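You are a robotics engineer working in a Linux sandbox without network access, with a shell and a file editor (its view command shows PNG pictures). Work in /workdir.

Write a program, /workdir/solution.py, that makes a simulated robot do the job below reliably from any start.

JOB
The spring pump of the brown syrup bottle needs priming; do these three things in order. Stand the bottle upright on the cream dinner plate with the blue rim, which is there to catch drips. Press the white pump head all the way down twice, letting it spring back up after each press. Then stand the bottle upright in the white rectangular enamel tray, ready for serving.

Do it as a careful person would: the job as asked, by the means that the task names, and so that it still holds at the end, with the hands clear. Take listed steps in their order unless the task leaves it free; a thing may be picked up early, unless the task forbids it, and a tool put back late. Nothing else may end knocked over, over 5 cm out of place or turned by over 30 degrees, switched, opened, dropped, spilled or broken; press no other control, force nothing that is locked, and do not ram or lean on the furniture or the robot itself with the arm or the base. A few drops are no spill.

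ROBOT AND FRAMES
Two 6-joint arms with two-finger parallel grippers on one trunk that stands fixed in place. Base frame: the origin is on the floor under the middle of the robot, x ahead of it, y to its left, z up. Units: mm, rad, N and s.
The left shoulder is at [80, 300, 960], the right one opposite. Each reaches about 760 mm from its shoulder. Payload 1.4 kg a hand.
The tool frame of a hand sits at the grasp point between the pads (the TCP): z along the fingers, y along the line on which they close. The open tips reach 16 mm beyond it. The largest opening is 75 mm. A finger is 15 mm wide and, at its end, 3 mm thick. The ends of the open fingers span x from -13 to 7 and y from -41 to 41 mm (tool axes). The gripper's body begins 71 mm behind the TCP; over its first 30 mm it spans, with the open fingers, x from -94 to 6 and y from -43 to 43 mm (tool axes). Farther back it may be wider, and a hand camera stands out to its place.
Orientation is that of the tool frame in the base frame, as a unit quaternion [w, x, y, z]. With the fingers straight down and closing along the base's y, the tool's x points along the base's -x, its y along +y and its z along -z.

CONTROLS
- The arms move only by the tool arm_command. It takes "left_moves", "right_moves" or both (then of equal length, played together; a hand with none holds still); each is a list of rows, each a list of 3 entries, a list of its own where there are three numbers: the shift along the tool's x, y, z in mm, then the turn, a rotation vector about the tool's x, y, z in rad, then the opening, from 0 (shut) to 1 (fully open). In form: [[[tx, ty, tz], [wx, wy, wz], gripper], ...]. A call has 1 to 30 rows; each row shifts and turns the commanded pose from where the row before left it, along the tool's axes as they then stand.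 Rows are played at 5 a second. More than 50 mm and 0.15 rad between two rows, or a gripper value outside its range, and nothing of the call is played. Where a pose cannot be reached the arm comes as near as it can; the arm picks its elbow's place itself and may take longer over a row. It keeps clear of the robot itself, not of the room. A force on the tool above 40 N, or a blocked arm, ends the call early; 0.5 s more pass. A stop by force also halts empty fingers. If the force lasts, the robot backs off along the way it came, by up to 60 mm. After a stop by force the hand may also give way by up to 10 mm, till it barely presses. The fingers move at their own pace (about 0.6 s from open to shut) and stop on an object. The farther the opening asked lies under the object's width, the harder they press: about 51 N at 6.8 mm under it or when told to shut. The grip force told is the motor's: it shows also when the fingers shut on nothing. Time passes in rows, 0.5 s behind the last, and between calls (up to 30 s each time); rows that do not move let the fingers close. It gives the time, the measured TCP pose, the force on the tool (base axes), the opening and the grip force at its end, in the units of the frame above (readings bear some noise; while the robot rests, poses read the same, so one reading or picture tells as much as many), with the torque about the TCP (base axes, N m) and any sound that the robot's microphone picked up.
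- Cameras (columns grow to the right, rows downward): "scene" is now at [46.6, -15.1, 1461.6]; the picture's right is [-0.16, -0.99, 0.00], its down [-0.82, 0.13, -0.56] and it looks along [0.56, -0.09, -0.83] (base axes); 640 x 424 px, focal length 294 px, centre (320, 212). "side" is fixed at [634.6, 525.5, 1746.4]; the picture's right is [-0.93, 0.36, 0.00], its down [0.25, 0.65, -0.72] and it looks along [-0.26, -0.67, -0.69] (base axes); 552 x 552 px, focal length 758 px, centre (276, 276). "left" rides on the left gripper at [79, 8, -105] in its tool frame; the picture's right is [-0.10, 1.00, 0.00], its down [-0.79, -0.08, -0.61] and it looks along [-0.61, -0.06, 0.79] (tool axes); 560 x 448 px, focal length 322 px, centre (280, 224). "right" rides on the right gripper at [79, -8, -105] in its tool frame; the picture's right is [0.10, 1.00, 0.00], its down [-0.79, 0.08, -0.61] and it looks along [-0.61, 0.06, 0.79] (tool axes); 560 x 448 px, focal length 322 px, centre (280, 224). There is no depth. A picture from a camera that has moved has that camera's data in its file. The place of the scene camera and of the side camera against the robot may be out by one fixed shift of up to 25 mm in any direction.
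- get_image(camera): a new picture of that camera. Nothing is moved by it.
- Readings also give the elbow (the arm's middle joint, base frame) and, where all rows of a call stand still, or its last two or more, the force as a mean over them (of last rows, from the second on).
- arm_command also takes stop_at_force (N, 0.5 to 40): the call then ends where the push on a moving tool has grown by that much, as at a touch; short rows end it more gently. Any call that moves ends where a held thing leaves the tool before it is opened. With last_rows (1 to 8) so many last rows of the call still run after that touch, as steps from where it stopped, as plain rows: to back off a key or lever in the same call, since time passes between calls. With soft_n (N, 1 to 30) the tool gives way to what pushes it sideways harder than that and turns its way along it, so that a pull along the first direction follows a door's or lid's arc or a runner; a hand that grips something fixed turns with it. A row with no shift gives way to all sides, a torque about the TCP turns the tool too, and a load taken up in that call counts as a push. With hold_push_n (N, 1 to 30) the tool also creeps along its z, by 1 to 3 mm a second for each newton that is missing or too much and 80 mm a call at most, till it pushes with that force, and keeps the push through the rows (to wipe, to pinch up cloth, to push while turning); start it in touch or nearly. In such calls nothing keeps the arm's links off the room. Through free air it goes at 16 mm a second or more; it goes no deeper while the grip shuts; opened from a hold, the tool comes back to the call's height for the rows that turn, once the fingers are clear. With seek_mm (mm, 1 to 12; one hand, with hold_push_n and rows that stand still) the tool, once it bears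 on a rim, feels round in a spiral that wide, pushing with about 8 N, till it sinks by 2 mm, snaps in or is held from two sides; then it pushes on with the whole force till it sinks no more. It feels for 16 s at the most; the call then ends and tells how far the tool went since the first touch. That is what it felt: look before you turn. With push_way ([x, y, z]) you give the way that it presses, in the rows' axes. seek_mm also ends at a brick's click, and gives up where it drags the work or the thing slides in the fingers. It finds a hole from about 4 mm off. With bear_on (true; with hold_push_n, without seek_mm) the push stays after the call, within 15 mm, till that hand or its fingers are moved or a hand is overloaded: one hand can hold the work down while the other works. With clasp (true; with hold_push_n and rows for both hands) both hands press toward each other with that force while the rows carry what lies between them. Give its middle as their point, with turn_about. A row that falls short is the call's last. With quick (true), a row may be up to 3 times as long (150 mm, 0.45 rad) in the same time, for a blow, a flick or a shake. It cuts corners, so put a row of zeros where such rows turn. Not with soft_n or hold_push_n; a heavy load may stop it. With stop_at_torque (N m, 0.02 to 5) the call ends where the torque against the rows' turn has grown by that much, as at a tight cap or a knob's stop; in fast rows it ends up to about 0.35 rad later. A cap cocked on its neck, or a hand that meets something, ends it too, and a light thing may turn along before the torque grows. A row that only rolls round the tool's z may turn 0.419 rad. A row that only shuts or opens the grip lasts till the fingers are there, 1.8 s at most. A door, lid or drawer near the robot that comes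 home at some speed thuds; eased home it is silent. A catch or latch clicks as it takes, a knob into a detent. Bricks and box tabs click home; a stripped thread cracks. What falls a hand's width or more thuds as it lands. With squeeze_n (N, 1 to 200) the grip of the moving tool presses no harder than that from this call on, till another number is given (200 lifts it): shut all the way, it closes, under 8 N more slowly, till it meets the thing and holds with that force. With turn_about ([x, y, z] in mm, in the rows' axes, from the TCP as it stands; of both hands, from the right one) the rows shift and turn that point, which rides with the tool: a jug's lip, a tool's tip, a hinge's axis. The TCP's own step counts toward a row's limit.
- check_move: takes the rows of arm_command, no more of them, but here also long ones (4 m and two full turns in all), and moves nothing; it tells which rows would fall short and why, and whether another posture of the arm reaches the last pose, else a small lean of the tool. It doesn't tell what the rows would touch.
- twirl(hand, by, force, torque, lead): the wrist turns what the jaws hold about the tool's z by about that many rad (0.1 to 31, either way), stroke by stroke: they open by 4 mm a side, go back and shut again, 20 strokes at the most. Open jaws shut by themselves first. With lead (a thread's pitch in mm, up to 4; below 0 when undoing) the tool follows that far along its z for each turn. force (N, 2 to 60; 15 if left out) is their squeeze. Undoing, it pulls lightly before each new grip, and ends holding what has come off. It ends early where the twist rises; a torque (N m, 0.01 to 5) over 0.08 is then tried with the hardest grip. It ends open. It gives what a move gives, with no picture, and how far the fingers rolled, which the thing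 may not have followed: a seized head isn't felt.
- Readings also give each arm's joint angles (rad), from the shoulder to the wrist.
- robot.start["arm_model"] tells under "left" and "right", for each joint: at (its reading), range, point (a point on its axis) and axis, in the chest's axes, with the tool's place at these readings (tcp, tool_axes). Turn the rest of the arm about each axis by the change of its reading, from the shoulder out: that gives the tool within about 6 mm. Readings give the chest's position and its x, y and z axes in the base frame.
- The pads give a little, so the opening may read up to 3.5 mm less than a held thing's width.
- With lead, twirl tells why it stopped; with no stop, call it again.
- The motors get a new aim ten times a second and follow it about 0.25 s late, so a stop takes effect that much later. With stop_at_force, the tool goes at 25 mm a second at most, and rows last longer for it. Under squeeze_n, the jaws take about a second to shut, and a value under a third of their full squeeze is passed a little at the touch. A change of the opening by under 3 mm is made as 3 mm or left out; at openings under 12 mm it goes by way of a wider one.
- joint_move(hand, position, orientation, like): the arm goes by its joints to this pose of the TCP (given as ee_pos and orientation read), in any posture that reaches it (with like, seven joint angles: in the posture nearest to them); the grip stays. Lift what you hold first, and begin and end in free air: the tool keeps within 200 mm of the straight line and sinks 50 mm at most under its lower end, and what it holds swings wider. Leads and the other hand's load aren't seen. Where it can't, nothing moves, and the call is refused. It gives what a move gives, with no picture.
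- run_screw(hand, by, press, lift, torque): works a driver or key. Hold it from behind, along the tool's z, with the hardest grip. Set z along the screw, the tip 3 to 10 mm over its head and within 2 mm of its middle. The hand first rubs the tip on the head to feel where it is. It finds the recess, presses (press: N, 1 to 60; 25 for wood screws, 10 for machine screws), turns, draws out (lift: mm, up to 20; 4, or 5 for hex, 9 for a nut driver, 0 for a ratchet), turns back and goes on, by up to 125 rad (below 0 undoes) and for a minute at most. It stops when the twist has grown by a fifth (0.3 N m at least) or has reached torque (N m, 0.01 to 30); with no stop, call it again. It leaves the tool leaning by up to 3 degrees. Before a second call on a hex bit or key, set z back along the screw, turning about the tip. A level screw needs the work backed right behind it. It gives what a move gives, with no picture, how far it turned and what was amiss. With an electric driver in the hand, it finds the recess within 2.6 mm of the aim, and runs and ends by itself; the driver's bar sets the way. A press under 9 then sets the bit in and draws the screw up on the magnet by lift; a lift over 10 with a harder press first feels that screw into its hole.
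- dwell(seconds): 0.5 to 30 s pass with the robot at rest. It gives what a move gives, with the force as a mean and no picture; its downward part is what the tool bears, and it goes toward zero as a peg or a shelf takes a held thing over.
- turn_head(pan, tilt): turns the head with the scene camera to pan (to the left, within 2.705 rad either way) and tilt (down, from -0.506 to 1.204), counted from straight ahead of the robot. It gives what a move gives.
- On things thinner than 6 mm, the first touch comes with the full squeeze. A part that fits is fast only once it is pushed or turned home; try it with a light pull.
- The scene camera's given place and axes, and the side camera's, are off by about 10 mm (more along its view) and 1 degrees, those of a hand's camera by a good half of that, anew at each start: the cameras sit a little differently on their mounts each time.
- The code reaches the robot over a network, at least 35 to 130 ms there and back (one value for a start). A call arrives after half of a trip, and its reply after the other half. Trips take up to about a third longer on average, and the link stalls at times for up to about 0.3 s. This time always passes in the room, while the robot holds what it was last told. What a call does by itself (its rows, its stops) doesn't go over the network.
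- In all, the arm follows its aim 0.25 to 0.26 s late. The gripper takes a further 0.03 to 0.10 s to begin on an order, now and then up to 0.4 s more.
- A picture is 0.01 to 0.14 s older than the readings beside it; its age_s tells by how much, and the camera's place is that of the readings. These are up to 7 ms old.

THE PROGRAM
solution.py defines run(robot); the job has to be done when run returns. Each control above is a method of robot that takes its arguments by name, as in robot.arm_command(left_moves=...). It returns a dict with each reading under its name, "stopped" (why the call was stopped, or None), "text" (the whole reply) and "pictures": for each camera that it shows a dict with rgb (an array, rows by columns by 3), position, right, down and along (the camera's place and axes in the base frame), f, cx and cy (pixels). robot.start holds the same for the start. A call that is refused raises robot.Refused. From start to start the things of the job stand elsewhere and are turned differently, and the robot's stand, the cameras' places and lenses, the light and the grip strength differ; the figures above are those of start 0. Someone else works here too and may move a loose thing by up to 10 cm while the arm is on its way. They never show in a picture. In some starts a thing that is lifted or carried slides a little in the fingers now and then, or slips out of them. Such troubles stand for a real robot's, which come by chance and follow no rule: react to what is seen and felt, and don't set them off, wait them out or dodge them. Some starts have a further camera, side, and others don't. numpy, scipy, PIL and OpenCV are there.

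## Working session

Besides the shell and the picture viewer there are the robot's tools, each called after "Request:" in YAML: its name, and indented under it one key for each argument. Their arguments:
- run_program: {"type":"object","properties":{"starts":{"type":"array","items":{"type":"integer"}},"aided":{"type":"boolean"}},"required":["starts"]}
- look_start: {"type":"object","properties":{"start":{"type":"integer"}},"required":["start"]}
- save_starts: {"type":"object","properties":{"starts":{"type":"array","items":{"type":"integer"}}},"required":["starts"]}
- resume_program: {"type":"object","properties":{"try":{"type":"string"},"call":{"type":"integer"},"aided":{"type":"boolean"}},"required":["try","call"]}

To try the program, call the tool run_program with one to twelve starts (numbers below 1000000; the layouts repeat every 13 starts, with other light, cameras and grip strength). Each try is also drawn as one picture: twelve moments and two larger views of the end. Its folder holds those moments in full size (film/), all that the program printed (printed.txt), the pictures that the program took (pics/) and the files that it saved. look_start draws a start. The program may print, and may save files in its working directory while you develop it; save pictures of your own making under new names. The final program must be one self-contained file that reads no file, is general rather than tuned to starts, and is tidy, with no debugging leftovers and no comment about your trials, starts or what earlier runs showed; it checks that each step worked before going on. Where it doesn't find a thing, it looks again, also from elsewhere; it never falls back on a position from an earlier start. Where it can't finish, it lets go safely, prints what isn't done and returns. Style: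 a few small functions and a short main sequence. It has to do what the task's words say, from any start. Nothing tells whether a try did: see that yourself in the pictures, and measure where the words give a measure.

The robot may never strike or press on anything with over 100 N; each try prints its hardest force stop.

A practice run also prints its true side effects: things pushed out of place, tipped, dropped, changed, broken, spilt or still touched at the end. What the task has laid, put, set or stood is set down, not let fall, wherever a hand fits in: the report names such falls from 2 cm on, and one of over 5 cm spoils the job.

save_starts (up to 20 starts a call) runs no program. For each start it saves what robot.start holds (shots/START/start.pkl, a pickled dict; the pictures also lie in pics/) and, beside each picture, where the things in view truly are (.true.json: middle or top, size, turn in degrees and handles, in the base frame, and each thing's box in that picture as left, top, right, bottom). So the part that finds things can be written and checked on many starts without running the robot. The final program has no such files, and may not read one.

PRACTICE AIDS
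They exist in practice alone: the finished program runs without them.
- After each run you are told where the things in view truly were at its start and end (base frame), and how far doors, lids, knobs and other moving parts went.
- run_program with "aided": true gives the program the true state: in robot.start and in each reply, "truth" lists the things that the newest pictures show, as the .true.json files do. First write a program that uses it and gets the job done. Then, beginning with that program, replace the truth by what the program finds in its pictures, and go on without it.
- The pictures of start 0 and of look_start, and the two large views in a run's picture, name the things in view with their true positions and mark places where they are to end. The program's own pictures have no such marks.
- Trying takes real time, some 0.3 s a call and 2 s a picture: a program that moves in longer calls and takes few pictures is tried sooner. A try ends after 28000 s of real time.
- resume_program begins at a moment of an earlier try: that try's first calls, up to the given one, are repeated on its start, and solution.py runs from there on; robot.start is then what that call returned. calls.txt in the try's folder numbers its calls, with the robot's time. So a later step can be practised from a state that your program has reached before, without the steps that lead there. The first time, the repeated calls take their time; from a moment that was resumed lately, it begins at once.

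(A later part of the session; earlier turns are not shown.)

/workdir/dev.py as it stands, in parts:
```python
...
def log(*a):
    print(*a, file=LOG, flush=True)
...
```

View /workdir/runs/018_start2/film.png

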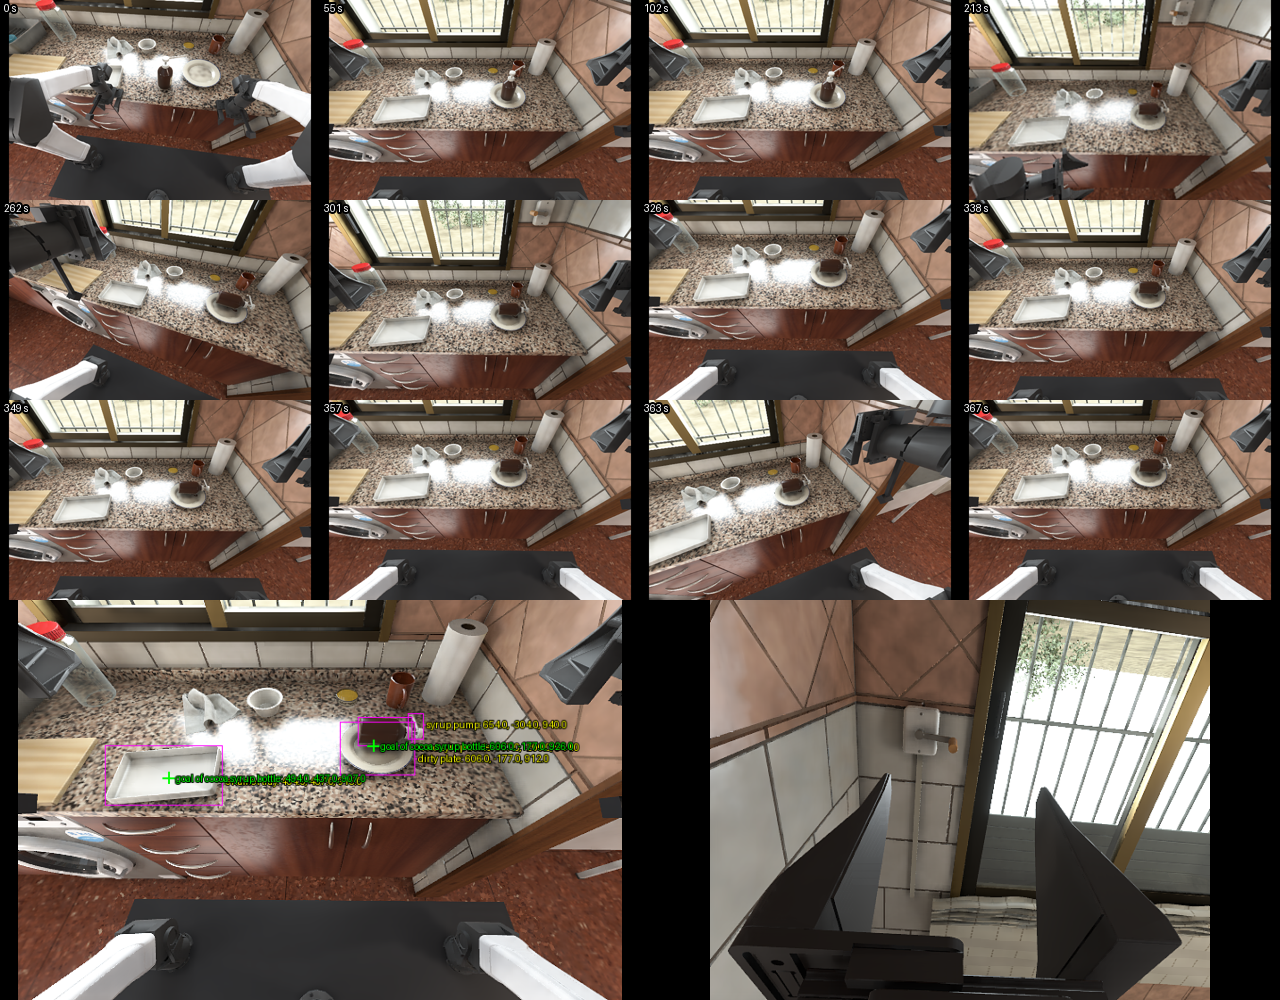

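```bash
cd /workdir && python3 - <<'E'
import glob,re,numpy as np
# every carry: spout turn against hand, pitch, slip events, height errors
for f in sorted(glob.glob('runs/01[4-8]_start*/log.txt')):
    rows=[]
    for l in open(f):
        m=re.match(r'\s+(\d+) ([lr]) t ([\d.]+) p \[(.*?)\] az (\S+) pi (\S+) err \[(.*?)\] load (\S+) w (\S+).*true \[(.*?)\] tilt (\S+) yaw (\S+)',l)
        if m: rows.append((int(m[1]),m[2],float(m[3]),np.array(m[4].split(),float),float(m[5]),float(m[6]),np.array(m[7].split(),float),float(m[8]),float(m[9]),np.array(m[10].split(','),float),float(m[11]),float(m[12])))
    out=[];i=0
    while i<len(rows):
        if 32.5<rows[i][8]<37 and rows[i][7]>0:
            j=i
            while j<len(rows) and 32.5<rows[j][8]<37: j+=1
            r=rows[i]; turn=(r[11]-90-r[4]+180)%360-180
            mid=[x for k,x in enumerate(rows[i+1:j],i+1) if np.linalg.norm(x[3][:2]-rows[k-1][3][:2])>5]
            z=[x[9][2]-77-900-40*np.sin(np.radians(x[10])) for x in mid]
            s=f'turn {turn:.0f} pi {r[5]:.0f} h {min(z):.0f}..{max(z):.0f}' if z else f'turn {turn:.0f} pi {r[5]:.0f}'
            if j<len(rows) and rows[j][8]<32.5: s+=f' SLIP w{rows[j][8]} tilt{rows[j][10]}'
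            out.append(s); i=j
        i+=1
    print(f[5:-8],' | '.join(out))
E
```

```text
014_start4 turn -26 pi 14 h 50..55 | turn -37 pi 0 SLIP w31.3 tilt23.0 | turn 20 pi 14 h 54..65
016_start0 turn -77 pi 7 h 43..56 | turn -88 pi 7 h 49..54 | turn -75 pi 14 h 45..57
016_start1 turn -77 pi 14 | turn -80 pi 14 h 51..59 | turn -72 pi 14 h 51..59 | turn -12 pi 14 h 48..48 SLIP w0.0 tilt1.0 | turn -11 pi 14 h 49..59
016_start2 turn -80 pi 14 h 46..61 | turn -58 pi 14 SLIP w30.8 tilt4.0 | turn -32 pi 14 h 51..60
016_start3 turn 78 pi 14 h 51..63 | turn 82 pi 0 h 46..57
016_start4 turn -26 pi 14 h 51..57 | turn -36 pi 0 h 45..53
016_start5 turn 27 pi 0 h 51..59 | turn 22 pi 14 h 50..54 | turn 77 pi 14 h 50..59
017_start10 turn 78 pi 14 h 47..61 | turn 77 pi 14 h 50..59 | turn 94 pi 7 h 50..58
017_start11 turn -65 pi 0 h 49..62 | turn -67 pi 7 h 48..60 | turn -57 pi 14 h 49..53 | turn 34 pi 14 h 50..58
017_start12 turn -33 pi 7 h 45..59 | turn -29 pi 14 h 51..58
017_start6 
017_start7 turn -45 pi 14 h 50..57 | turn -39 pi 14 h 50..63 | turn 50 pi 14 h 49..56
017_start8 
017_start9 turn -16 pi 0 h 47..65 | turn -15 pi 0 h 46..60
018_start10 turn 80 pi 7 h 51..60 | turn 80 pi 14 h 48..54 | turn 90 pi 7 h 50..60
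018_start11 turn -65 pi 0 h 52..60 | turn -66 pi 7 h 58..58 | turn -57 pi 14 h 48..54 | turn 52 pi 7 h 51..57
018_start2 turn -79 pi 14 h 44..61 | turn -79 pi 14 h 50..63 | turn 2 pi 0 h 50..53 SLIP w0.0 tilt85.0
018_start6 turn 112 pi 0 h 54..60 | turn 92 pi 0 h 46..62
018_start8 turn 62 pi 14 h 51..63 | turn 63 pi 0 h 46..54
018_start9 turn -31 pi 0 h 44..61 | turn -41 pi 0 h 44..60
```

```bash
cd /workdir && ls && wc -l vis.py scene.py arm.py plan.py job.py dev.py && cat build.sh && cat scene.py
```

```text
__pycache__
arm.py
build.sh
dev.py
err_rows.pkl
job.py
kin.py
lg.sh
lst.py
mounts.pkl
old
pics
plan.py
runs
scene.py
shots
solution.py
start0
t_above.py
t_conf.py
t_dish.py
t_err.py
t_err2.py
t_held.py
t_hover.py
t_mount.py
t_ov.py
t_plan.py
t_scene.py
t_sp2.py
t_spout.py
t_survey.py
t_survey2.py
t_tab.py
t_wall.py
t_wall2.py
tmp.png
tmp_hover.png
util.py
vis.py
  286 vis.py
  188 scene.py
  154 arm.py
  103 plan.py
  279 job.py
   47 dev.py
 1057 total
#!/bin/bash
cd /workdir
if [ "$1" = final ]; then cat vis.py scene.py arm.py plan.py job.py | grep -v '# DEV' > solution.py; else cat vis.py dev.py scene.py arm.py plan.py job.py > solution.py; fi
python3 -m py_compile solution.py && wc -l solution.py


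class Setback(Exception):
    """A step did not work; it may be tried again."""


CELL = 5.0
MAP_X, MAP_Y = np.arange(250, 901, CELL), np.arange(-700, 701, CELL)
MAP = grid(MAP_X, MAP_Y).reshape(len(MAP_X), len(MAP_Y), 2)
LIFT = 55.0
HEAD_POSES = [(0.0, 0.85), (0.0, 0.7), (-0.35, 0.85), (0.35, 0.85), (0.0, 1.0)]


def at_height(xy, z):
    return np.concatenate([xy, np.full((*np.shape(xy)[:-1], 1), z)], -1)


def top_view(view, img, height):
    return sample(view.visible(img), view.pixels(at_height(MAP, height)))


def roughness(view):
    """How speckled the picture is; about 1 on the counter's stone."""
    grey = blur(np.log(view.rgb.mean(2) + 25), 0.7)
    spread = np.sqrt(blur((grey - blur(grey, 2.0)) ** 2, 1.5))
    return spread / np.nanpercentile(top_view(view, spread, COUNTER), 65)


def bare_stone(view):
    """Where on the map the counter is speckled and of its own hue, less the strip that may be its front face."""
    tone = np.log(view.rgb + 25)
    specks = blur(abs(tone - cv2.medianBlur(tone, 5)).mean(2), 1.5)
    specks = top_view(view, specks, COUNTER)
    hue = top_view(view, blur(tone - tone.mean(2, keepdims=True), 2.5), COUNTER)
    speckled = specks > 0.4 * np.nanpercentile(specks, 65)
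    stone = speckled & (np.linalg.norm(hue - np.median(hue[speckled], 0), axis=-1) < 0.17)
    stone = blur(stone, 1.5) > 0.5
    return stone & np.roll(stone, 5, 0)


def bottle_hull(foot):
    return np.concatenate([foot + r * heading(np.arange(0, 6.3, 0.4)) + z * UP
                           for r, z in ((BODY + 9, 0), (BODY + 9, SHOULDER), (HEAD + 9, HEAD_TOP))])


def glass_near(view, near, reach):
    """The foot of a bottle whose pump the hand hides, at the height of near; None if it is not seen."""
    span = np.arange(-reach, reach + 1, 2.5)
    foot, score = search_bottle(view, near + grid(span, span, [0]))
    log("  held", foot - near, "score %.2f" % score)  # DEV
    return foot if score > 1.15 else None


class Dish:
    """A shallow dish whose rim is a rectangle with round corners; a plate is all corner."""

    def __init__(self, name, length, width, corner, rim, floor):
        self.name, self.half, self.corner = name, np.array([length, width]) / 2 - corner, corner
        self.rim, self.floor, self.round = COUNTER + rim, COUNTER + floor, not self.half.any()
        self.middle, self.yaw = None, 0.0

    def beyond(self, offsets, yaw):
        """How far points at these offsets from the middle lie outside of the rim."""
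        d = abs(offsets @ rotation("Z", yaw)[:2, :2]) - self.half
        return np.linalg.norm(np.maximum(d, 0), axis=-1) + np.minimum(d.max(-1), 0) - self.corner

    def distance(self, points):
        return self.beyond(points[..., :2] - self.middle[:2], self.yaw)

    def strokes(self):
        """The rim, and the foot of the walls where they are upright."""
        if self.round:
            return self.corner * heading(polyline([[0], [2 * np.pi]], [20])[..., 0])
        (a, b), c = self.half, self.corner
        two = polyline([(-a, b + c, 0), (a, b + c, 0), (a + c, b, 0), (a + c, -b, 0)], (6, 0, 4))
        rim = np.concatenate([two, -two])
        return np.concatenate([rim, 0.98 * rim - (self.rim - COUNTER - 3) * UP])

    def guesses(self, view, within, count=8):
        """Places and turns at which a plain pale patch has the dish's shape, after the one it last had."""
        plain = ramp(roughness(view), 0.75, 0.35) * ramp(blur(view.rgb.min(2), 1.0), 45, 80)
        plain = top_view(view, plain, self.rim) - 0.5
        span, yaws = np.arange(-190, 191, CELL), np.radians(np.arange(0, 1 if self.round else 180, 5))

        def mean_over(part):
            total, seen = (cv2.filter2D(img, -1, part / part.sum(), borderType=0)
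                           for img in (np.nan_to_num(plain), np.isfinite(plain).astype(np.float32)))
            return total / np.maximum(seen, 0.6)

        beyonds = [self.beyond(grid(span, span), yaw).reshape(len(span), -1) for yaw in yaws]
        scores = np.array([mean_over(beyond < -8) - mean_over(abs(beyond - 16) < 10) for beyond in beyonds])
        scores[:, (MAP[..., 0] > 760) | (abs(MAP[..., 1]) > 580)] = -1
        if self.middle is not None:
            i, j = abs(MAP_X - self.middle[0]).argmin(), abs(MAP_Y - self.middle[1]).argmin()
            yield self.middle[:2], self.yaw, scores[abs(np.sin(yaws - self.yaw)).argmin(), i, j]
            scores[:, np.linalg.norm(MAP - self.middle[:2], axis=-1) > within] = -1
        for _ in range(count):
            k, i, j = np.unravel_index(scores.argmax(), scores.shape)
            yield MAP[i, j], yaws[k], scores[k, i, j]
            scores[abs(np.sin(yaws - yaws[k])) < 0.3, max(i - 7, 0):i + 8, max(j - 7, 0):j + 8] = -1

    def find(self, view, within=np.inf):
        """Fit the rim (place, size, turn) at each guess and keep the best; False if none is good."""
        def outline(x):
            return view.pixels(at_height(x[:2], self.rim) + x[2] * self.strokes() @ rotation("Z", x[3]).T)

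        tone, finds = view.visible(tone_of(view.rgb)), []
        for middle, yaw, score in self.guesses(view, within):
            x, support = fit_outline(tone, outline, [*middle, 1, yaw], [6, 6, 0.03, 1e-4 if self.round else 0.04],
                                     lambda xs: 0.2 * ((xs[:, 2] - 1) / 0.03) ** 2, (7, 3))
            finds.append((support + 0.6 * score, support, x))
        quality, support, x = max(finds, key=lambda found: found[0])
        log("  dish", self.name, x[:2], "k %.3f yaw %.0f sup %.2f q %.2f" % (x[2], np.degrees(x[3]), support, quality))  # DEV
        if quality < 0.75 or support < 0.5:
            return False
        self.middle, self.yaw = at_height(x[:2], self.floor), x[3]
        return True


class Counter:
    """What the scene camera shows: the two dishes, the bottle and the bare stone between them."""

    def __init__(self, robot):
        self.robot, self.head = robot, None
        self.plate, self.tray = Dish("plate", 224, 224, 112, 17, 5), Dish("tray", 280, 170, 12, 30, 7)
        self.foot, self.spout, self.room, self.known_spots = None, 0.0, None, []
        self.set_down, self.strokes = False, 0

    def look(self):
        picture = self.robot.get_image(camera="scene")["pictures"]["scene"]
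        keep("scene", picture)  # DEV
        return View(picture)

    def survey(self):
        for head in HEAD_POSES:
            if head != self.head:
                self.robot.turn_head(pan=head[0], tilt=head[1])
                self.head = head
            missing = self.read(self.look())
            if not missing:
                return
        raise Setback(f"the {missing} is not to be seen")

    def read(self, view):
        """Find everything in this view; gives the name of what is missing."""
        foot, score = search_bottle(view, grid(np.arange(300, 800, 5.0), np.arange(-620, 620, 4.0), [COUNTER]), 200)
        fit = fit_bottle(view, [foot + GRIP * UP], 0.02)
        log("  bottle", foot, "score %.2f sup %.2f" % (score, fit.support), "lean", np.degrees(fit.lean))  # DEV
        if score < 2.0 or fit.support < 0.42:
            return "upright bottle"
        foot = fit.collar - GRIP * leaning(fit.lean)[:, 2]
        self.spout = find_spout(view, foot)
        view.hide(bottle_hull(foot))
        for dish in (self.plate, self.tray):
            if not dish.find(view):
                return dish.name
        floor = max([COUNTER] + [dish.floor for dish in (self.plate, self.tray) if dish.distance(foot) < 0])
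        self.foot = view.place + (foot - view.place) * (floor - view.place[2]) / (foot[2] - view.place[2])
        if floor == COUNTER:
            self.known_spots.append(self.foot)
        self.room = CELL * cv2.distanceTransform(bare_stone(view).astype(np.uint8), cv2.DIST_L2, 5)
        log_survey(self)  # DEV
        return None

    def free_spots(self):
        """Places on the counter for handing the bottle on, and the room round each."""
        spots = np.vstack([at_height(MAP[::5, ::5].reshape(-1, 2), COUNTER), *self.known_spots])
        room = np.append(self.room[::5, ::5].ravel(), [70.0] * len(self.known_spots))
        room = np.min([room, self.plate.distance(spots), self.tray.distance(spots)], 0)
        return spots[room > 52], room[room > 52]

    def wall(self, side):
        """How far out to that side the counter ends at a wall."""
        counter = (self.room >= 10) | (self.plate.distance(MAP) < 10) | (self.tray.distance(MAP) < 10)
        return np.min(side * MAP_Y[~counter.any(0) & (side * MAP_Y > 300)], initial=MAP_Y[-1])

    def follow(self, arm, spot):
        """While the bottle hangs over spot: where that spot has got to with its dish, and the level way there."""
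        view, hover = self.look(), at_height(spot[:2], COUNTER + LIFT)
        foot = glass_near(view, hover, 45)
        foot = hover if foot is None else foot
        for hull in (bottle_hull(foot), *arm.hulls()):
            view.hide(hull)
        for dish in (self.plate, self.tray):
            before = dish.middle
            if dish.distance(spot) < 0 and dish.find(view, 130) and np.linalg.norm(dish.middle - before) > 10:
                spot = spot + dish.middle - before
        return spot, (spot - foot) * [1, 1, 0]
```

```bash
cd /workdir && cat plan.py && cat arm.py
```

```text
TURNS = 72
AZIMUTHS = np.arange(TURNS) * 2 * np.pi / TURNS
CARRY_PITCHES, PRESS_PITCHES = np.radians([0, 7, 14, 21]), np.radians([10, 15, 20, 25, 30, 37, 45, 53])
LOOK_PITCH, STANDOFFS = 0.35, (190, 160, 130, 100)
OFF_MIDDLE = 15.0

Carry = namedtuple("Carry", "arm pitch pick_az put_az spot")
Press = namedtuple("Press", "arm pitch az")


def turn_index(az):
    return int(round(az * TURNS / (2 * np.pi))) % TURNS


def pose_cost(arm, counter, places, pitch, lifts):
    """For each place of the TCP and each azimuth, how awkward it is to come there and move up and down by lifts."""
    p, ahead, side = places[:, None] + arm.offset, heading(AZIMUTHS), SIDE[arm.hand]
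    poses = [(p + lift * UP, pitch) for lift in lifts]
    poses += [(p - 65 * ahead, pitch), (p - STANDOFFS[-1] * ahead, max(pitch, LOOK_PITCH))]
    worst = np.max([strain(arm.joints(place, AZIMUTHS, tilt)) for place, tilt in poses], 0)
    outward = np.maximum(side * (places[:, None] - 340 * ahead)[..., 1] + 125 - counter.wall(side), 0)
    aslant = wrap(AZIMUTHS - bearing(p - arm_base(arm.hand)))
    hiding = ramp(abs(wrap(AZIMUTHS - bearing(p))), 0.75, 0.35)
    failed = sum(abs(wrap(AZIMUTHS - az)) < 0.2 for az in arm.failures)
    cost = worst ** 3 / (1.1 - np.minimum(worst, 1)) + (outward / 25) ** 2 + 0.5 * aslant ** 2 + 0.7 * hiding + failed
    return np.where((worst < 1) & (np.cos(AZIMUTHS) > 0), cost, np.inf)


def spout_cost(free):
    """For each turn of the spout against the hand, the risk of touching it if it is free up to that turn."""
    over = np.maximum(abs(wrap(AZIMUTHS)) - free, 0)
    return np.where(over < 0.42, (over / 0.14) ** 2, np.inf)


def by_spout(cost):
    """A cost for each turn of the spout against the hand, as a table by hand azimuth and spout azimuth."""
    return cost[(np.arange(TURNS) - np.arange(TURNS)[:, None]) % TURNS]


def plan_presses(arms, counter, feet):
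    """The ways to press a pump, and their costs by way, by place of the bottle and by azimuth of the spout."""
    ways, costs = [], []
    for arm in arms:
        for pitch in PRESS_PITCHES:
            tcp = feet + (HEAD_TOP - tool_axes(0, pitch)[2] @ FINGERTIP) * UP
            lever = abs(levers(arm.hand, arm.joints(tcp[:, None] + arm.offset, AZIMUTHS, pitch))[..., 3:]).max(-1)
            cost = pose_cost(arm, counter, tcp, pitch, (-35, 12)) + (lever / 175) ** 6 + 3 * (pitch - 0.7) ** 2
            ways += [Press(arm, pitch, wrap(az)) for az in AZIMUTHS]
            costs.append((cost[:, :, None] + by_spout(spout_cost(2.2))).swapaxes(0, 1))
    return ways, np.concatenate(costs)


def plan_press(arms, counter):
    ways, costs = plan_presses(arms, counter, counter.foot[None])
    costs = costs[:, 0, turn_index(counter.spout)]
    way = ways[costs.argmin()]
    log("  press plan cost %.1f" % costs.min(), way.arm.hand, np.degrees(way[1:]))  # DEV
    if not np.isfinite(costs.min()):
        raise Setback("no hand reaches the pump head")
    return way


def plate_goals(arms, counter):
    """Places off the plate's middle, each for the spout's azimuths that bring the nozzle over the plate."""
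    sides = AZIMUTHS[::4]
    feet = counter.plate.middle - OFF_MIDDLE * heading(sides)
    far = np.min([np.linalg.norm(feet - arm_base(arm.hand), axis=1) for arm in arms], 0)
    costs = np.minimum(plan_presses(arms, counter, feet)[1].min(0), far[:, None] / 20)
    return feet, np.where(abs(wrap(AZIMUTHS - sides[:, None])) < 0.2, costs, np.inf)


def tray_goals(tray):
    along = np.array([-40.0, -20, 0, 20, 40])[:, None]
    return tray.middle + along * heading(tray.yaw), (along / 50) ** 2 + np.zeros(TURNS)


def plan_carry(arms, counter, goals, goal_costs):
    """The first of the best series of up to three carries to a goal (goal_costs: by goal and spout azimuth)."""
    relays, room = counter.free_spots()
    spots, index = np.vstack([goals, relays, counter.foot]), np.arange(TURNS)
    way = np.linalg.norm(relays - counter.foot, axis=1) + np.linalg.norm(relays - goals.mean(0), axis=1)
    bother = (np.maximum(90 - room, 0) / 35) ** 2 + (way - np.linalg.norm(goals.mean(0) - counter.foot)) / 150
    holds = [(arm, pitch, pose_cost(arm, counter, spots + GRIP * UP, pitch, (0, LIFT)) + 3 * (pitch - 0.25) ** 2,
              spout_cost(1.66 - 0.9 * pitch)) for arm in arms for pitch in CARRY_PITCHES]
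    to_go = np.vstack([goal_costs, np.full((len(relays) + 1, TURNS), np.inf)])
    spout = turn_index(counter.spout)
    for _ in range(3):
        then, plans = to_go.copy(), []
        for arm, pitch, cost, risk in holds:
            puts = (cost[:, :, None] + then[:, (index[:, None] + index) % TURNS]).reshape(-1, TURNS)
            picks = cost[:, :, None] + by_spout(risk + puts.min(0)) + 1.5
            relay = slice(len(goals), -1)
            to_go[relay] = np.minimum(to_go[relay], picks[relay].min(1) + bother[:, None])
            pick = picks[-1, :, spout].argmin()
            spot, put = divmod(puts[:, (spout - pick) % TURNS].argmin(), TURNS)
            plans.append((picks[-1, pick, spout], Carry(arm, pitch, wrap(AZIMUTHS[pick]), wrap(AZIMUTHS[put]), spots[spot])))
    cost, carry = min(plans, key=lambda plan: plan[0])
    log("  plan cost %.1f" % cost, carry.arm.hand, np.degrees(carry[1:4]), carry.spot, len(relays), "relays")  # DEV
    if not np.isfinite(cost):
        raise Setback("no hand can take the bottle there")
    return carry


SIDE = {"left": 1.0, "right": -1.0}
UPPER_ARM, FOREARM, LINK = 264.0, 252.2, 74.0
WRIST = np.array([-44.0, 0.0, -166.3])
GIVE = np.array([0, 1 / 80, 1 / 80, 1 / 7.5, 1 / 7.5, 1 / 7.5]) / 1000  # of each joint, in rad per N mm
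FINGER = np.array([(-38, 0, -30), (-6, 0, 17), (6, 0, 17), (12, 0, -55), (-38, 0, -71), (6, 3, 17), (12, 17, -40)])
FINGERTIP = np.array([6.0, 0.0, 16.0])


def tool_axes(az, pitch):
    """Fingers along the azimuth az, pitch below level, closing in the level."""
    return rotation("ZY", az, np.pi / 2 + pitch)


def arm_base(hand):
    return np.array([60.0, 300.0 * SIDE[hand], 960.0])


def joints_of(hand, p, axes):
    """Swing, shoulder, elbow and the wrist's pitch, yaw and roll; out of reach, the elbow is straight."""
    wrist = p + axes @ WRIST - arm_base(hand)
    m = rotation("Z", -bearing(wrist)) @ axes
    slope = np.arctan2(m[..., 0, 2], m[..., 2, 2]) % (2 * np.pi)
    r, z = np.hypot(wrist[..., 0], wrist[..., 1]) - 20 - LINK * np.sin(slope), wrist[..., 2] - LINK * np.cos(slope)
    elbow = np.arccos(np.clip((r * r + z * z - UPPER_ARM ** 2 - FOREARM ** 2) / (2 * UPPER_ARM * FOREARM), -1, 1))
    shoulder = np.arctan2(r, z) - np.arctan2(FOREARM * np.sin(elbow), UPPER_ARM + FOREARM * np.cos(elbow))
    return np.stack([bearing(wrist), shoulder, elbow, slope - shoulder - elbow,
                     -np.arcsin(m[..., 1, 2]), np.arctan2(m[..., 1, 0], m[..., 1, 1])], -1)


def pose_of(hand, q):
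    slopes, lengths = np.cumsum(q[..., 1:4], -1), np.array([UPPER_ARM, FOREARM, LINK])
    r, z = 20 + np.sin(slopes) @ lengths, np.cos(slopes) @ lengths
    axes = rotation("Z", q[..., 0]) @ rotation("YXZ", slopes[..., 2], q[..., 4], q[..., 5])
    return arm_base(hand) + r[..., None] * heading(q[..., 0]) + z[..., None] * UP - axes @ WRIST, axes


def levers(hand, q):
    """The lever of an upright force at the TCP about each joint."""
    return (pose_of(hand, q[..., None, :] + 1e-4 * np.eye(6))[0][..., 2] - pose_of(hand, q)[0][..., 2:]) / 1e-4


def strain(q):
    """How near joints are to their limits: 0 when easy, 1 at a limit."""
    swing, shoulder, elbow, pitch, yaw, roll = np.moveaxis(q, -1, 0)
    return np.max([0 * swing, abs(swing) / 0.6 - 1.7, -shoulder / 0.5 - 1.4, np.cos(elbow) / 0.65 - 0.5, elbow / 0.4 - 6,
                   abs(pitch - 0.24) / 0.4 - 2.75, abs(yaw) / 0.9 - 0.67, abs(roll) / 0.6 - 2.3], 0)


class Arm:
    """One arm: where it is to be, the load it bears, and what its camera has taught about its errors."""

    def __init__(self, robot, hand):
        self.robot, self.hand, self.reply = robot, hand, robot.start
        self.p, self.az, self.pitch, self.load = self.read("ee_pos"), 0.0, 0.0, 0.0
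        self.offset, self.lean, self.last_find = np.zeros(3), np.zeros(3), np.zeros(2)
        self.width, self.skew, self.hang = 0.0, np.zeros(3), 0.0
        self.approach, self.failures = None, []
        axes, view = Rot.from_quat(np.roll(self.read("orientation"), -1)).as_matrix(), View(robot.start["pictures"][hand])
        self.told_mount = self.mount = axes.T @ (view.place - self.p), axes.T @ view.axes
        self.open_pictures = [robot.start["pictures"][hand]]

    def read(self, name):
        return np.array(self.reply[f"{self.hand}_{name}"], float)

    def sag(self, p, axes):
        """The turn from the hand's axes as read to its true ones."""
        swing = rotation("Z", bearing(p + axes @ WRIST - arm_base(self.hand)))
        return swing @ leaning(self.lean) @ swing.swapaxes(-1, -2)

    def joints(self, p, az, pitch):
        axes = rotation("Z", az) @ leaning(self.skew) @ tool_axes(0, pitch)
        return joints_of(self.hand, p, self.sag(p, axes).swapaxes(-1, -2) @ axes)

    def reaches(self, p, az, pitch):
        return strain(self.joints(p, az, pitch)) < 1

    def move(self, p, az=None, pitch=None):
        """Go to a pose, with each joint told so much more as the load bends it back."""
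        az, pitch = self.az if az is None else az, self.pitch if pitch is None else pitch
        if not self.reaches(p, az, pitch):
            raise Setback(f"a pose is out of the {self.hand} arm's reach")
        q = self.joints(p, az, pitch)
        position, axes = pose_of(self.hand, q + GIVE * levers(self.hand, q) * self.load)
        try:
            self.reply = self.robot.joint_move(hand=self.hand, position=position.tolist(),
                                               orientation=np.roll(Rot.from_matrix(axes).as_quat(), 1).tolist(),
                                               like=self.read("joint angles").tolist())
        except self.robot.Refused as refusal:
            raise Setback(f"a move was refused ({refusal})")
        self.p, self.az, self.pitch = np.array(p), az, pitch
        log_move(self)  # DEV
        if self.reply["stopped"]:
            self.p, self.load = self.read("ee_pos"), 0.0
            raise Setback(f"the {self.hand} arm was stopped ({self.reply['stopped']})")

    def go(self, p, pitch=None, step=50):
        """Move in a straight line."""
        start, first, count = self.p, self.pitch, int(np.linalg.norm(p - self.p) / step) + 1
        for share in np.arange(1, count + 1) / count:
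            self.move(start + (p - start) * share, pitch=first if pitch is None else first + (pitch - first) * share)

    def bear(self, p, az=None, gain=1.0, step=14):
        """One step toward p against an unknown load, which is learned from how far the last step fell short."""
        height = self.read("ee_pos")[2]
        give = GIVE @ levers(self.hand, self.joints(self.p, self.az, self.pitch)) ** 2
        self.load += gain * (self.p[2] - height) / give
        self.move(at_height(p[:2], height + np.clip(p[2] - height, -step, step)), az)

    def relax(self):
        """Let go of the load gradually and stay at the height reached."""
        for self.load in np.linspace(self.load, 0, int(abs(self.load) / 5) + 2)[1:]:
            self.move(at_height(self.p[:2], self.read("ee_pos")[2]))

    def grip(self, opening):
        self.reply = self.robot.arm_command(**{f"{self.hand}_moves": [[[0, 0, 0], [0, 0, 0], opening]] * 3})
        log_move(self)  # DEV
        return self.read("grip_width")

    def park(self):
        self.skew, self.hang, place = np.zeros(3), 0.0, np.array([330.0, 300.0 * SIDE[self.hand], 1310.0])
        if np.any(self.p != place):
            self.move(place, 0.0, 0.17)

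    def hulls(self):
        """Corners round the hand and round the forearm, as the scene camera has them."""
        ball, wrist = unit(grid(*[[-1.0, -0.3, 0.3, 1]] * 3)), self.p + tool_axes(self.az, self.pitch) @ WRIST
        return [np.vstack([end + radius * ball, wrist + 72 * ball]) - self.offset
                for end, radius in ((self.p, 25), (self.read("elbow"), 55))]

    def learn_mount(self, picture=None):
        """Find the camera's place on the hand anew with one more picture of the open fingers."""
        if self.read("grip_width") > 74 and len(self.open_pictures) < 6:
            self.open_pictures.append(picture or self.robot.get_image(camera=self.hand)["pictures"][self.hand])
            if picture:
                self.mount = find_mount(self.open_pictures, *self.told_mount)

    def look(self):
        """A picture of the hand's camera, placed by the readings, and the TCP at that moment."""
        picture = self.robot.get_image(camera=self.hand)["pictures"][self.hand]
        self.learn_mount(picture)
        view = View(picture)
        axes = view.axes @ self.told_mount[1].T
        p = view.place - axes @ self.told_mount[0]
        axes = self.sag(p, axes) @ axes
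        view.place, view.axes = p + axes @ self.mount[0], axes @ self.mount[1]
        for side in (1, -1):
            view.hide(p + ((FINGER + [0, self.read("grip_width") / 2, 0]) * [1, side, 1]) @ axes.T)
        return view, p

    def straighten(self, lean):
        """Take note that an upright thing seemed to lean so in the last picture."""
        self.lean = self.lean - rotation("Z", -self.joints(self.p, self.az, self.pitch)[0]) @ [*lean, 0]
```

```bash
cd /workdir && cat job.py
```

```text
CLEARANCE = 8.0


def find_bottle(arm, last, slack, sunk=None, wide=40):
    """The bottle near where it last was and the way from the TCP to its collar in upright axes, or None."""
    view, tcp = arm.look()
    fit = fit_bottle(view, [last.collar], slack, last.lean, sunk)
    first = fit  # DEV
    if wide > 40 or fit.support < 0.55:
        offsets = grid(np.arange(-wide, wide + 1, 6.0), np.arange(-wide, wide + 1, 3.5), np.arange(-45, 46, 3.0))
        foot, score = search_bottle(view, last.collar - GRIP * UP + offsets @ rotation("Z", arm.az).T, 90)
        ray = foot + GRIP * UP - view.place
        other = fit_bottle(view, [view.place + k * ray for k in (0.8, 0.87, 0.93, 1, 1.08, 1.16)], slack, last.lean, sunk)
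        fit = other if other.support > fit.support + 0.03 else fit
    log_sight(arm, view, tcp, last, first, fit)  # DEV
    return (fit, leaning(fit.lean).T @ (fit.collar - tcp)) if fit.support > 0.45 else None


def sight(*args, **options):
    """Like find_bottle, with a second picture if need be."""
    found = find_bottle(*args, **options) or find_bottle(*args, **options)
    if not found:
        raise Setback("the hand's camera does not make out the bottle")
    return found


def face_bottle(arm, counter, az, pitch):
    """Bring the open hand down in front of the bottle and find it there; gives the way to its collar."""
    collar, pitch = counter.foot + GRIP * UP + arm.offset, max(pitch, LOOK_PITCH)
    stands = [collar - back * heading(az) + 10 * UP for back in STANDOFFS]
    pairs = [(stand + rise * UP, stand) for rise in (90, 45, 0) for stand in stands]
    above, stand = next((pair for pair in pairs if arm.reaches(np.array(pair), az, pitch).all()), pairs[-1])
    arm.learn_mount()
    arm.approach = az
    arm.move(above, az, pitch)
    arm.learn_mount()
    arm.go(stand)
    fit, way = sight(arm, Fit(collar, np.zeros(2), 0, 0), 0.08, wide=110)
    arm.straighten(fit.lean)
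    offset = arm.read("ee_pos") + way - GRIP * UP - counter.foot
    log("  offset", offset)  # DEV
    if np.linalg.norm(offset[:2]) > 75:
        raise Setback("the bottle has been moved")
    arm.offset = offset
    return way


def close_in(arm, way, goal, pitch, stations):
    """Steer the TCP by its camera to the place goal from the collar, stopping short by stations on the way."""
    stations = [short for short in stations if short < np.linalg.norm((way + goal)[:2]) - 15]
    for short, gain in [(short, 1.0) for short in (*stations, 0)] + [(0, 0.7)] * 5:
        last = Fit(arm.read("ee_pos") + way, np.zeros(2), 0, 0)
        arm.go(arm.p + gain * (way + goal) - short * heading(arm.az), pitch if short < 100 else arm.pitch, 40)
        fit, way = sight(arm, last, 0.03)
        if np.linalg.norm(fit.collar - last.collar) > max(16, 0.55 * short):
            raise Setback("the bottle has been moved")
        if short > 60:
            arm.straighten(fit.lean)
        if short == 0 and abs(way + goal).max() < 4:
            break
    if np.linalg.norm(way + goal) > 7:
        raise Setback("the hand does not settle at the bottle")
    return fit, way


def confirm(arm, counter, way):
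    """Make sure that the bottle stands where it was surveyed: seen there, or met with the arm's usual offset."""
    arm.offset = arm.read("ee_pos") + way - GRIP * UP - counter.foot
    change, arm.last_find = arm.offset[:2] - arm.last_find, arm.offset[:2]
    log("  confirm", arm.offset, change)  # DEV
    if np.linalg.norm(change) > 30 and (np.linalg.norm(arm.last_find) > 62
                                        or glass_near(counter.look(), counter.foot, 15) is None):
        raise Setback("the bottle may have been moved")


def sight_held(arm):
    """How the bottle hangs in the fingers, and the way from the TCP to its collar once it is upright."""
    view, tcp = arm.look()
    slides = grid([-5, 0, 5], [-5, 0, 5], -GRIP - np.arange(-4, 42, 3.0))
    finds = [(*search_bottle(view, tcp + slides @ leaning(lean).T, 90, lean), lean)
             for lean in grid(*[np.radians(np.arange(-28, 29, 7))] * 2)]
    fits = [fit_bottle(view, [foot + GRIP * leaning(lean)[:, 2]], 0.15, lean)
            for foot, _, lean in sorted(finds, key=lambda found: -found[1])[:8]]
    fit = max(fits, key=lambda fit: fit.support - 0.005 * np.linalg.norm(np.cross(fit.collar - tcp, leaning(fit.lean)[:, 2])))
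    log_sight(arm, view, tcp, fit, fit, fit)  # DEV
    return fit, leaning(fit.lean).T @ (fit.collar - tcp)


def slid(arm):
    """Whether the fingers have changed their opening since they took hold."""
    if arm.read("grip_width") < 6:
        arm.load = 0.0
        raise Setback("the bottle slipped out of the hand")
    return abs(arm.read("grip_width") - arm.width) > 1.2


def lift(arm, height):
    for _ in range(25):
        arm.bear(at_height(arm.p[:2], height + arm.hang))
        if slid(arm) or arm.read("ee_pos")[2] > height + arm.hang - 4:
            return
        if arm.load > 12:
            break
    raise Setback("the bottle does not come up")


def rehang(arm, height):
    """Raise a bottle that has slid in the fingers, and turn the hand till it hangs upright."""
    while slid(arm):
        arm.width = arm.read("grip_width")
        arm.move(arm.p)
    fit, way = sight_held(arm)
    arm.hang = -way[2]
    lift(arm, height)
    turn = rotation("Z", -arm.az) @ [*fit.lean, 0] / 6
    for _ in range(6):
        arm.skew = arm.skew - turn
        if not arm.reaches(arm.p, arm.az, arm.pitch):
            arm.skew = arm.skew + turn
            break
        arm.bear(at_height(arm.p[:2], height + arm.hang), gain=0.5)


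def travel(arm, goal, az):
    """Carry the bottle level, as far as the arm reaches; True if that is near the goal."""
    start, first = arm.p, arm.az
    count = int(max(np.linalg.norm((goal - start)[:2]) / 30, abs(az - first) / 0.12)) + 1
    for share in np.arange(1, count + 2).clip(0, count) / count:
        if slid(arm):
            rehang(arm, goal[2])
        p, turned = at_height((start + (goal - start) * share)[:2], goal[2] + arm.hang), first + (az - first) * share
        if arm.reaches(p, turned, arm.pitch):
            arm.bear(p, turned, 0.5)
    return np.linalg.norm((goal - arm.p)[:2]) < 15


def set_down(arm):
    """Lower the bottle until the hand no longer bears it."""
    for _ in range(30):
        if arm.load < 0.8:
            return arm.relax()
        arm.bear(arm.p - 50 * UP)
    raise Setback("the bottle does not come to stand")


def move_bottle(counter, carry):
    """Take the bottle by its collar, bring it over its new place under the scene camera's eye, and set it down."""
    arm = carry.arm
    way = face_bottle(arm, counter, carry.pick_az, carry.pitch)
    confirm(arm, counter, close_in(arm, way, np.zeros(3), carry.pitch, (115, 65, 25))[1])
    home = at_height(arm.p[:2], arm.read("ee_pos")[2] + COUNTER + LIFT - counter.foot[2])
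    spot, way = carry.spot, (carry.spot - counter.foot - 6 * heading(carry.put_az)) * [1, 1, 0]
    if not (arm.reaches(home, arm.az, arm.pitch) and arm.reaches(home + way, carry.put_az, arm.pitch)):
        raise Setback("the planned carry is out of reach")
    arm.width, counter.set_down = arm.grip(0), False
    if abs(arm.width - 2 * COLLAR + 1) > 3:
        raise Setback("the fingers missed the collar")
    lift(arm, home[2])
    for _ in range(3):
        if not travel(arm, at_height((arm.p + way)[:2], home[2]), carry.put_az):
            travel(arm, home, carry.pick_az)
            raise Setback("the bottle's place is out of reach")
        log_true(counter.robot, "hover", spot)  # DEV
        spot, way = counter.follow(arm, spot)
        if np.linalg.norm(way) < 7:
            break
    set_down(arm)
    log_true(counter.robot, "down", spot)  # DEV
    slid(arm)
    counter.set_down = True


def stroke(arm, counter, fit, goal):
    """Press the pump head harder and harder until the camera sees the fingertips sink no more, then let it up."""
    above, depths = arm.p, [-CLEARANCE] * 3
    try:
        while depths[-1] < STROKE - 5 or np.ptp(depths[-3:]) > 1.5:
            if arm.load < -34:
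                raise Setback("the pump head does not go down")
            arm.load -= 2.0
            arm.move(at_height(above[:2], arm.read("ee_pos")[2]))
            found = find_bottle(arm, fit, 0.03, np.clip(depths[-1] + 2, 0, STROKE))
            if found:
                fit, way = found
                if np.linalg.norm((way + goal)[:2]) > HEAD or (way + goal)[2] > CLEARANCE + STROKE + 9:
                    raise Setback("the fingertips are off the pump head")
                depths.append((way + goal)[2] - CLEARANCE)
    finally:
        counter.strokes += int(depths[-1] > STROKE - 2 or depths[-1] > STROKE - 5 and np.ptp(depths[-2:]) <= 1.5)
        log("  STROKES", counter.strokes, np.array(depths))  # DEV
    arm.relax()
    arm.go(above)


def press_pump(counter, press):
    """Put the shut fingertips over the pump head and make the strokes that are still due."""
    arm, pitch, az = press
    way = face_bottle(arm, counter, az, pitch)
    arm.grip(0)
    goal = (HEAD_TOP - GRIP + CLEARANCE) * UP + 2 * heading(az) - tool_axes(az, pitch) @ FINGERTIP
    fit, way = close_in(arm, way, goal, pitch, (110, 55))
    confirm(arm, counter, way)
    while counter.strokes < 2:
        stroke(arm, counter, fit, goal)
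        if sight(arm, fit, 0.03, 0.0)[0].sunk > 5:
            raise Setback("the pump head has not sprung back")
        if counter.strokes < 2:
            fit, way = close_in(arm, -goal, goal, pitch, ())


def withdraw(arm):
    """Set down what is held, let go, draw the hand back and up, and park it."""
    if arm.approach is not None and arm.p[2] < 1250:
        if arm.load > 0:
            set_down(arm)
        arm.relax()
        arm.grip(0.75)
        arm.grip(1)
        for shift in [-40 * heading(arm.az) + 4 * UP] * 3 + [45 * UP] * 2:
            pitches = [pitch for pitch in arm.pitch + np.array([0, 0.08, 0.16]) if arm.reaches(arm.p + shift, arm.az, pitch)]
            if pitches:
                arm.move(arm.p + shift, pitch=pitches[0])
    arm.approach = None
    arm.park()


def stand_on_plate(arms, counter):
    """True if the bottle stands on the plate with its nozzle over it; otherwise one carry toward that."""
    plate, nozzle = counter.plate, counter.foot + NOZZLE * heading(counter.spout)
    if counter.set_down and plate.distance(counter.foot) < -84 and plate.distance(nozzle) < -12:
        return True
    move_bottle(counter, plan_carry(arms, counter, *plate_goals(arms, counter)))


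def prime(arms, counter):
    """True if the pump has had its two strokes; otherwise they are made, over the plate."""
    if counter.strokes >= 2:
        return True
    if stand_on_plate(arms, counter):
        press_pump(counter, plan_press(arms, counter))


def stand_in_tray(arms, counter):
    """True if the bottle stands in the tray, clear of its walls; otherwise one carry toward that."""
    if counter.set_down and counter.tray.distance(counter.foot) < -BODY - 14:
        return True
    move_bottle(counter, plan_carry(arms, counter, *tray_goals(counter.tray)))


def persist(step, arms, counter, tries=12):
    """Clear the hands, look and work at a step, until a look shows that it is done."""
    for left in range(tries, -1, -1):
        try:
            for arm in arms:
                withdraw(arm)
            if left:
                counter.survey()
                if step(arms, counter):
                    return True
        except Setback as setback:
            print(f"Setback: {setback}.")
            log("SETBACK", setback)  # DEV
            for arm in arms:
                arm.failures += [] if arm.approach is None else [arm.approach]
    return False


def run(robot):
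    dev_start(robot)  # DEV
    arms, counter = [Arm(robot, hand) for hand in SIDE], Counter(robot)
    steps = {"stand the bottle on the plate": stand_on_plate, "press the pump twice": prime,
             "stand the bottle in the tray": stand_in_tray}
    for done, step in enumerate(steps.values()):
        if not persist(step, arms, counter):
            print("Not done:", "; ".join(list(steps)[done:]))
            return
    print("The bottle is primed and stands in the tray.")
```

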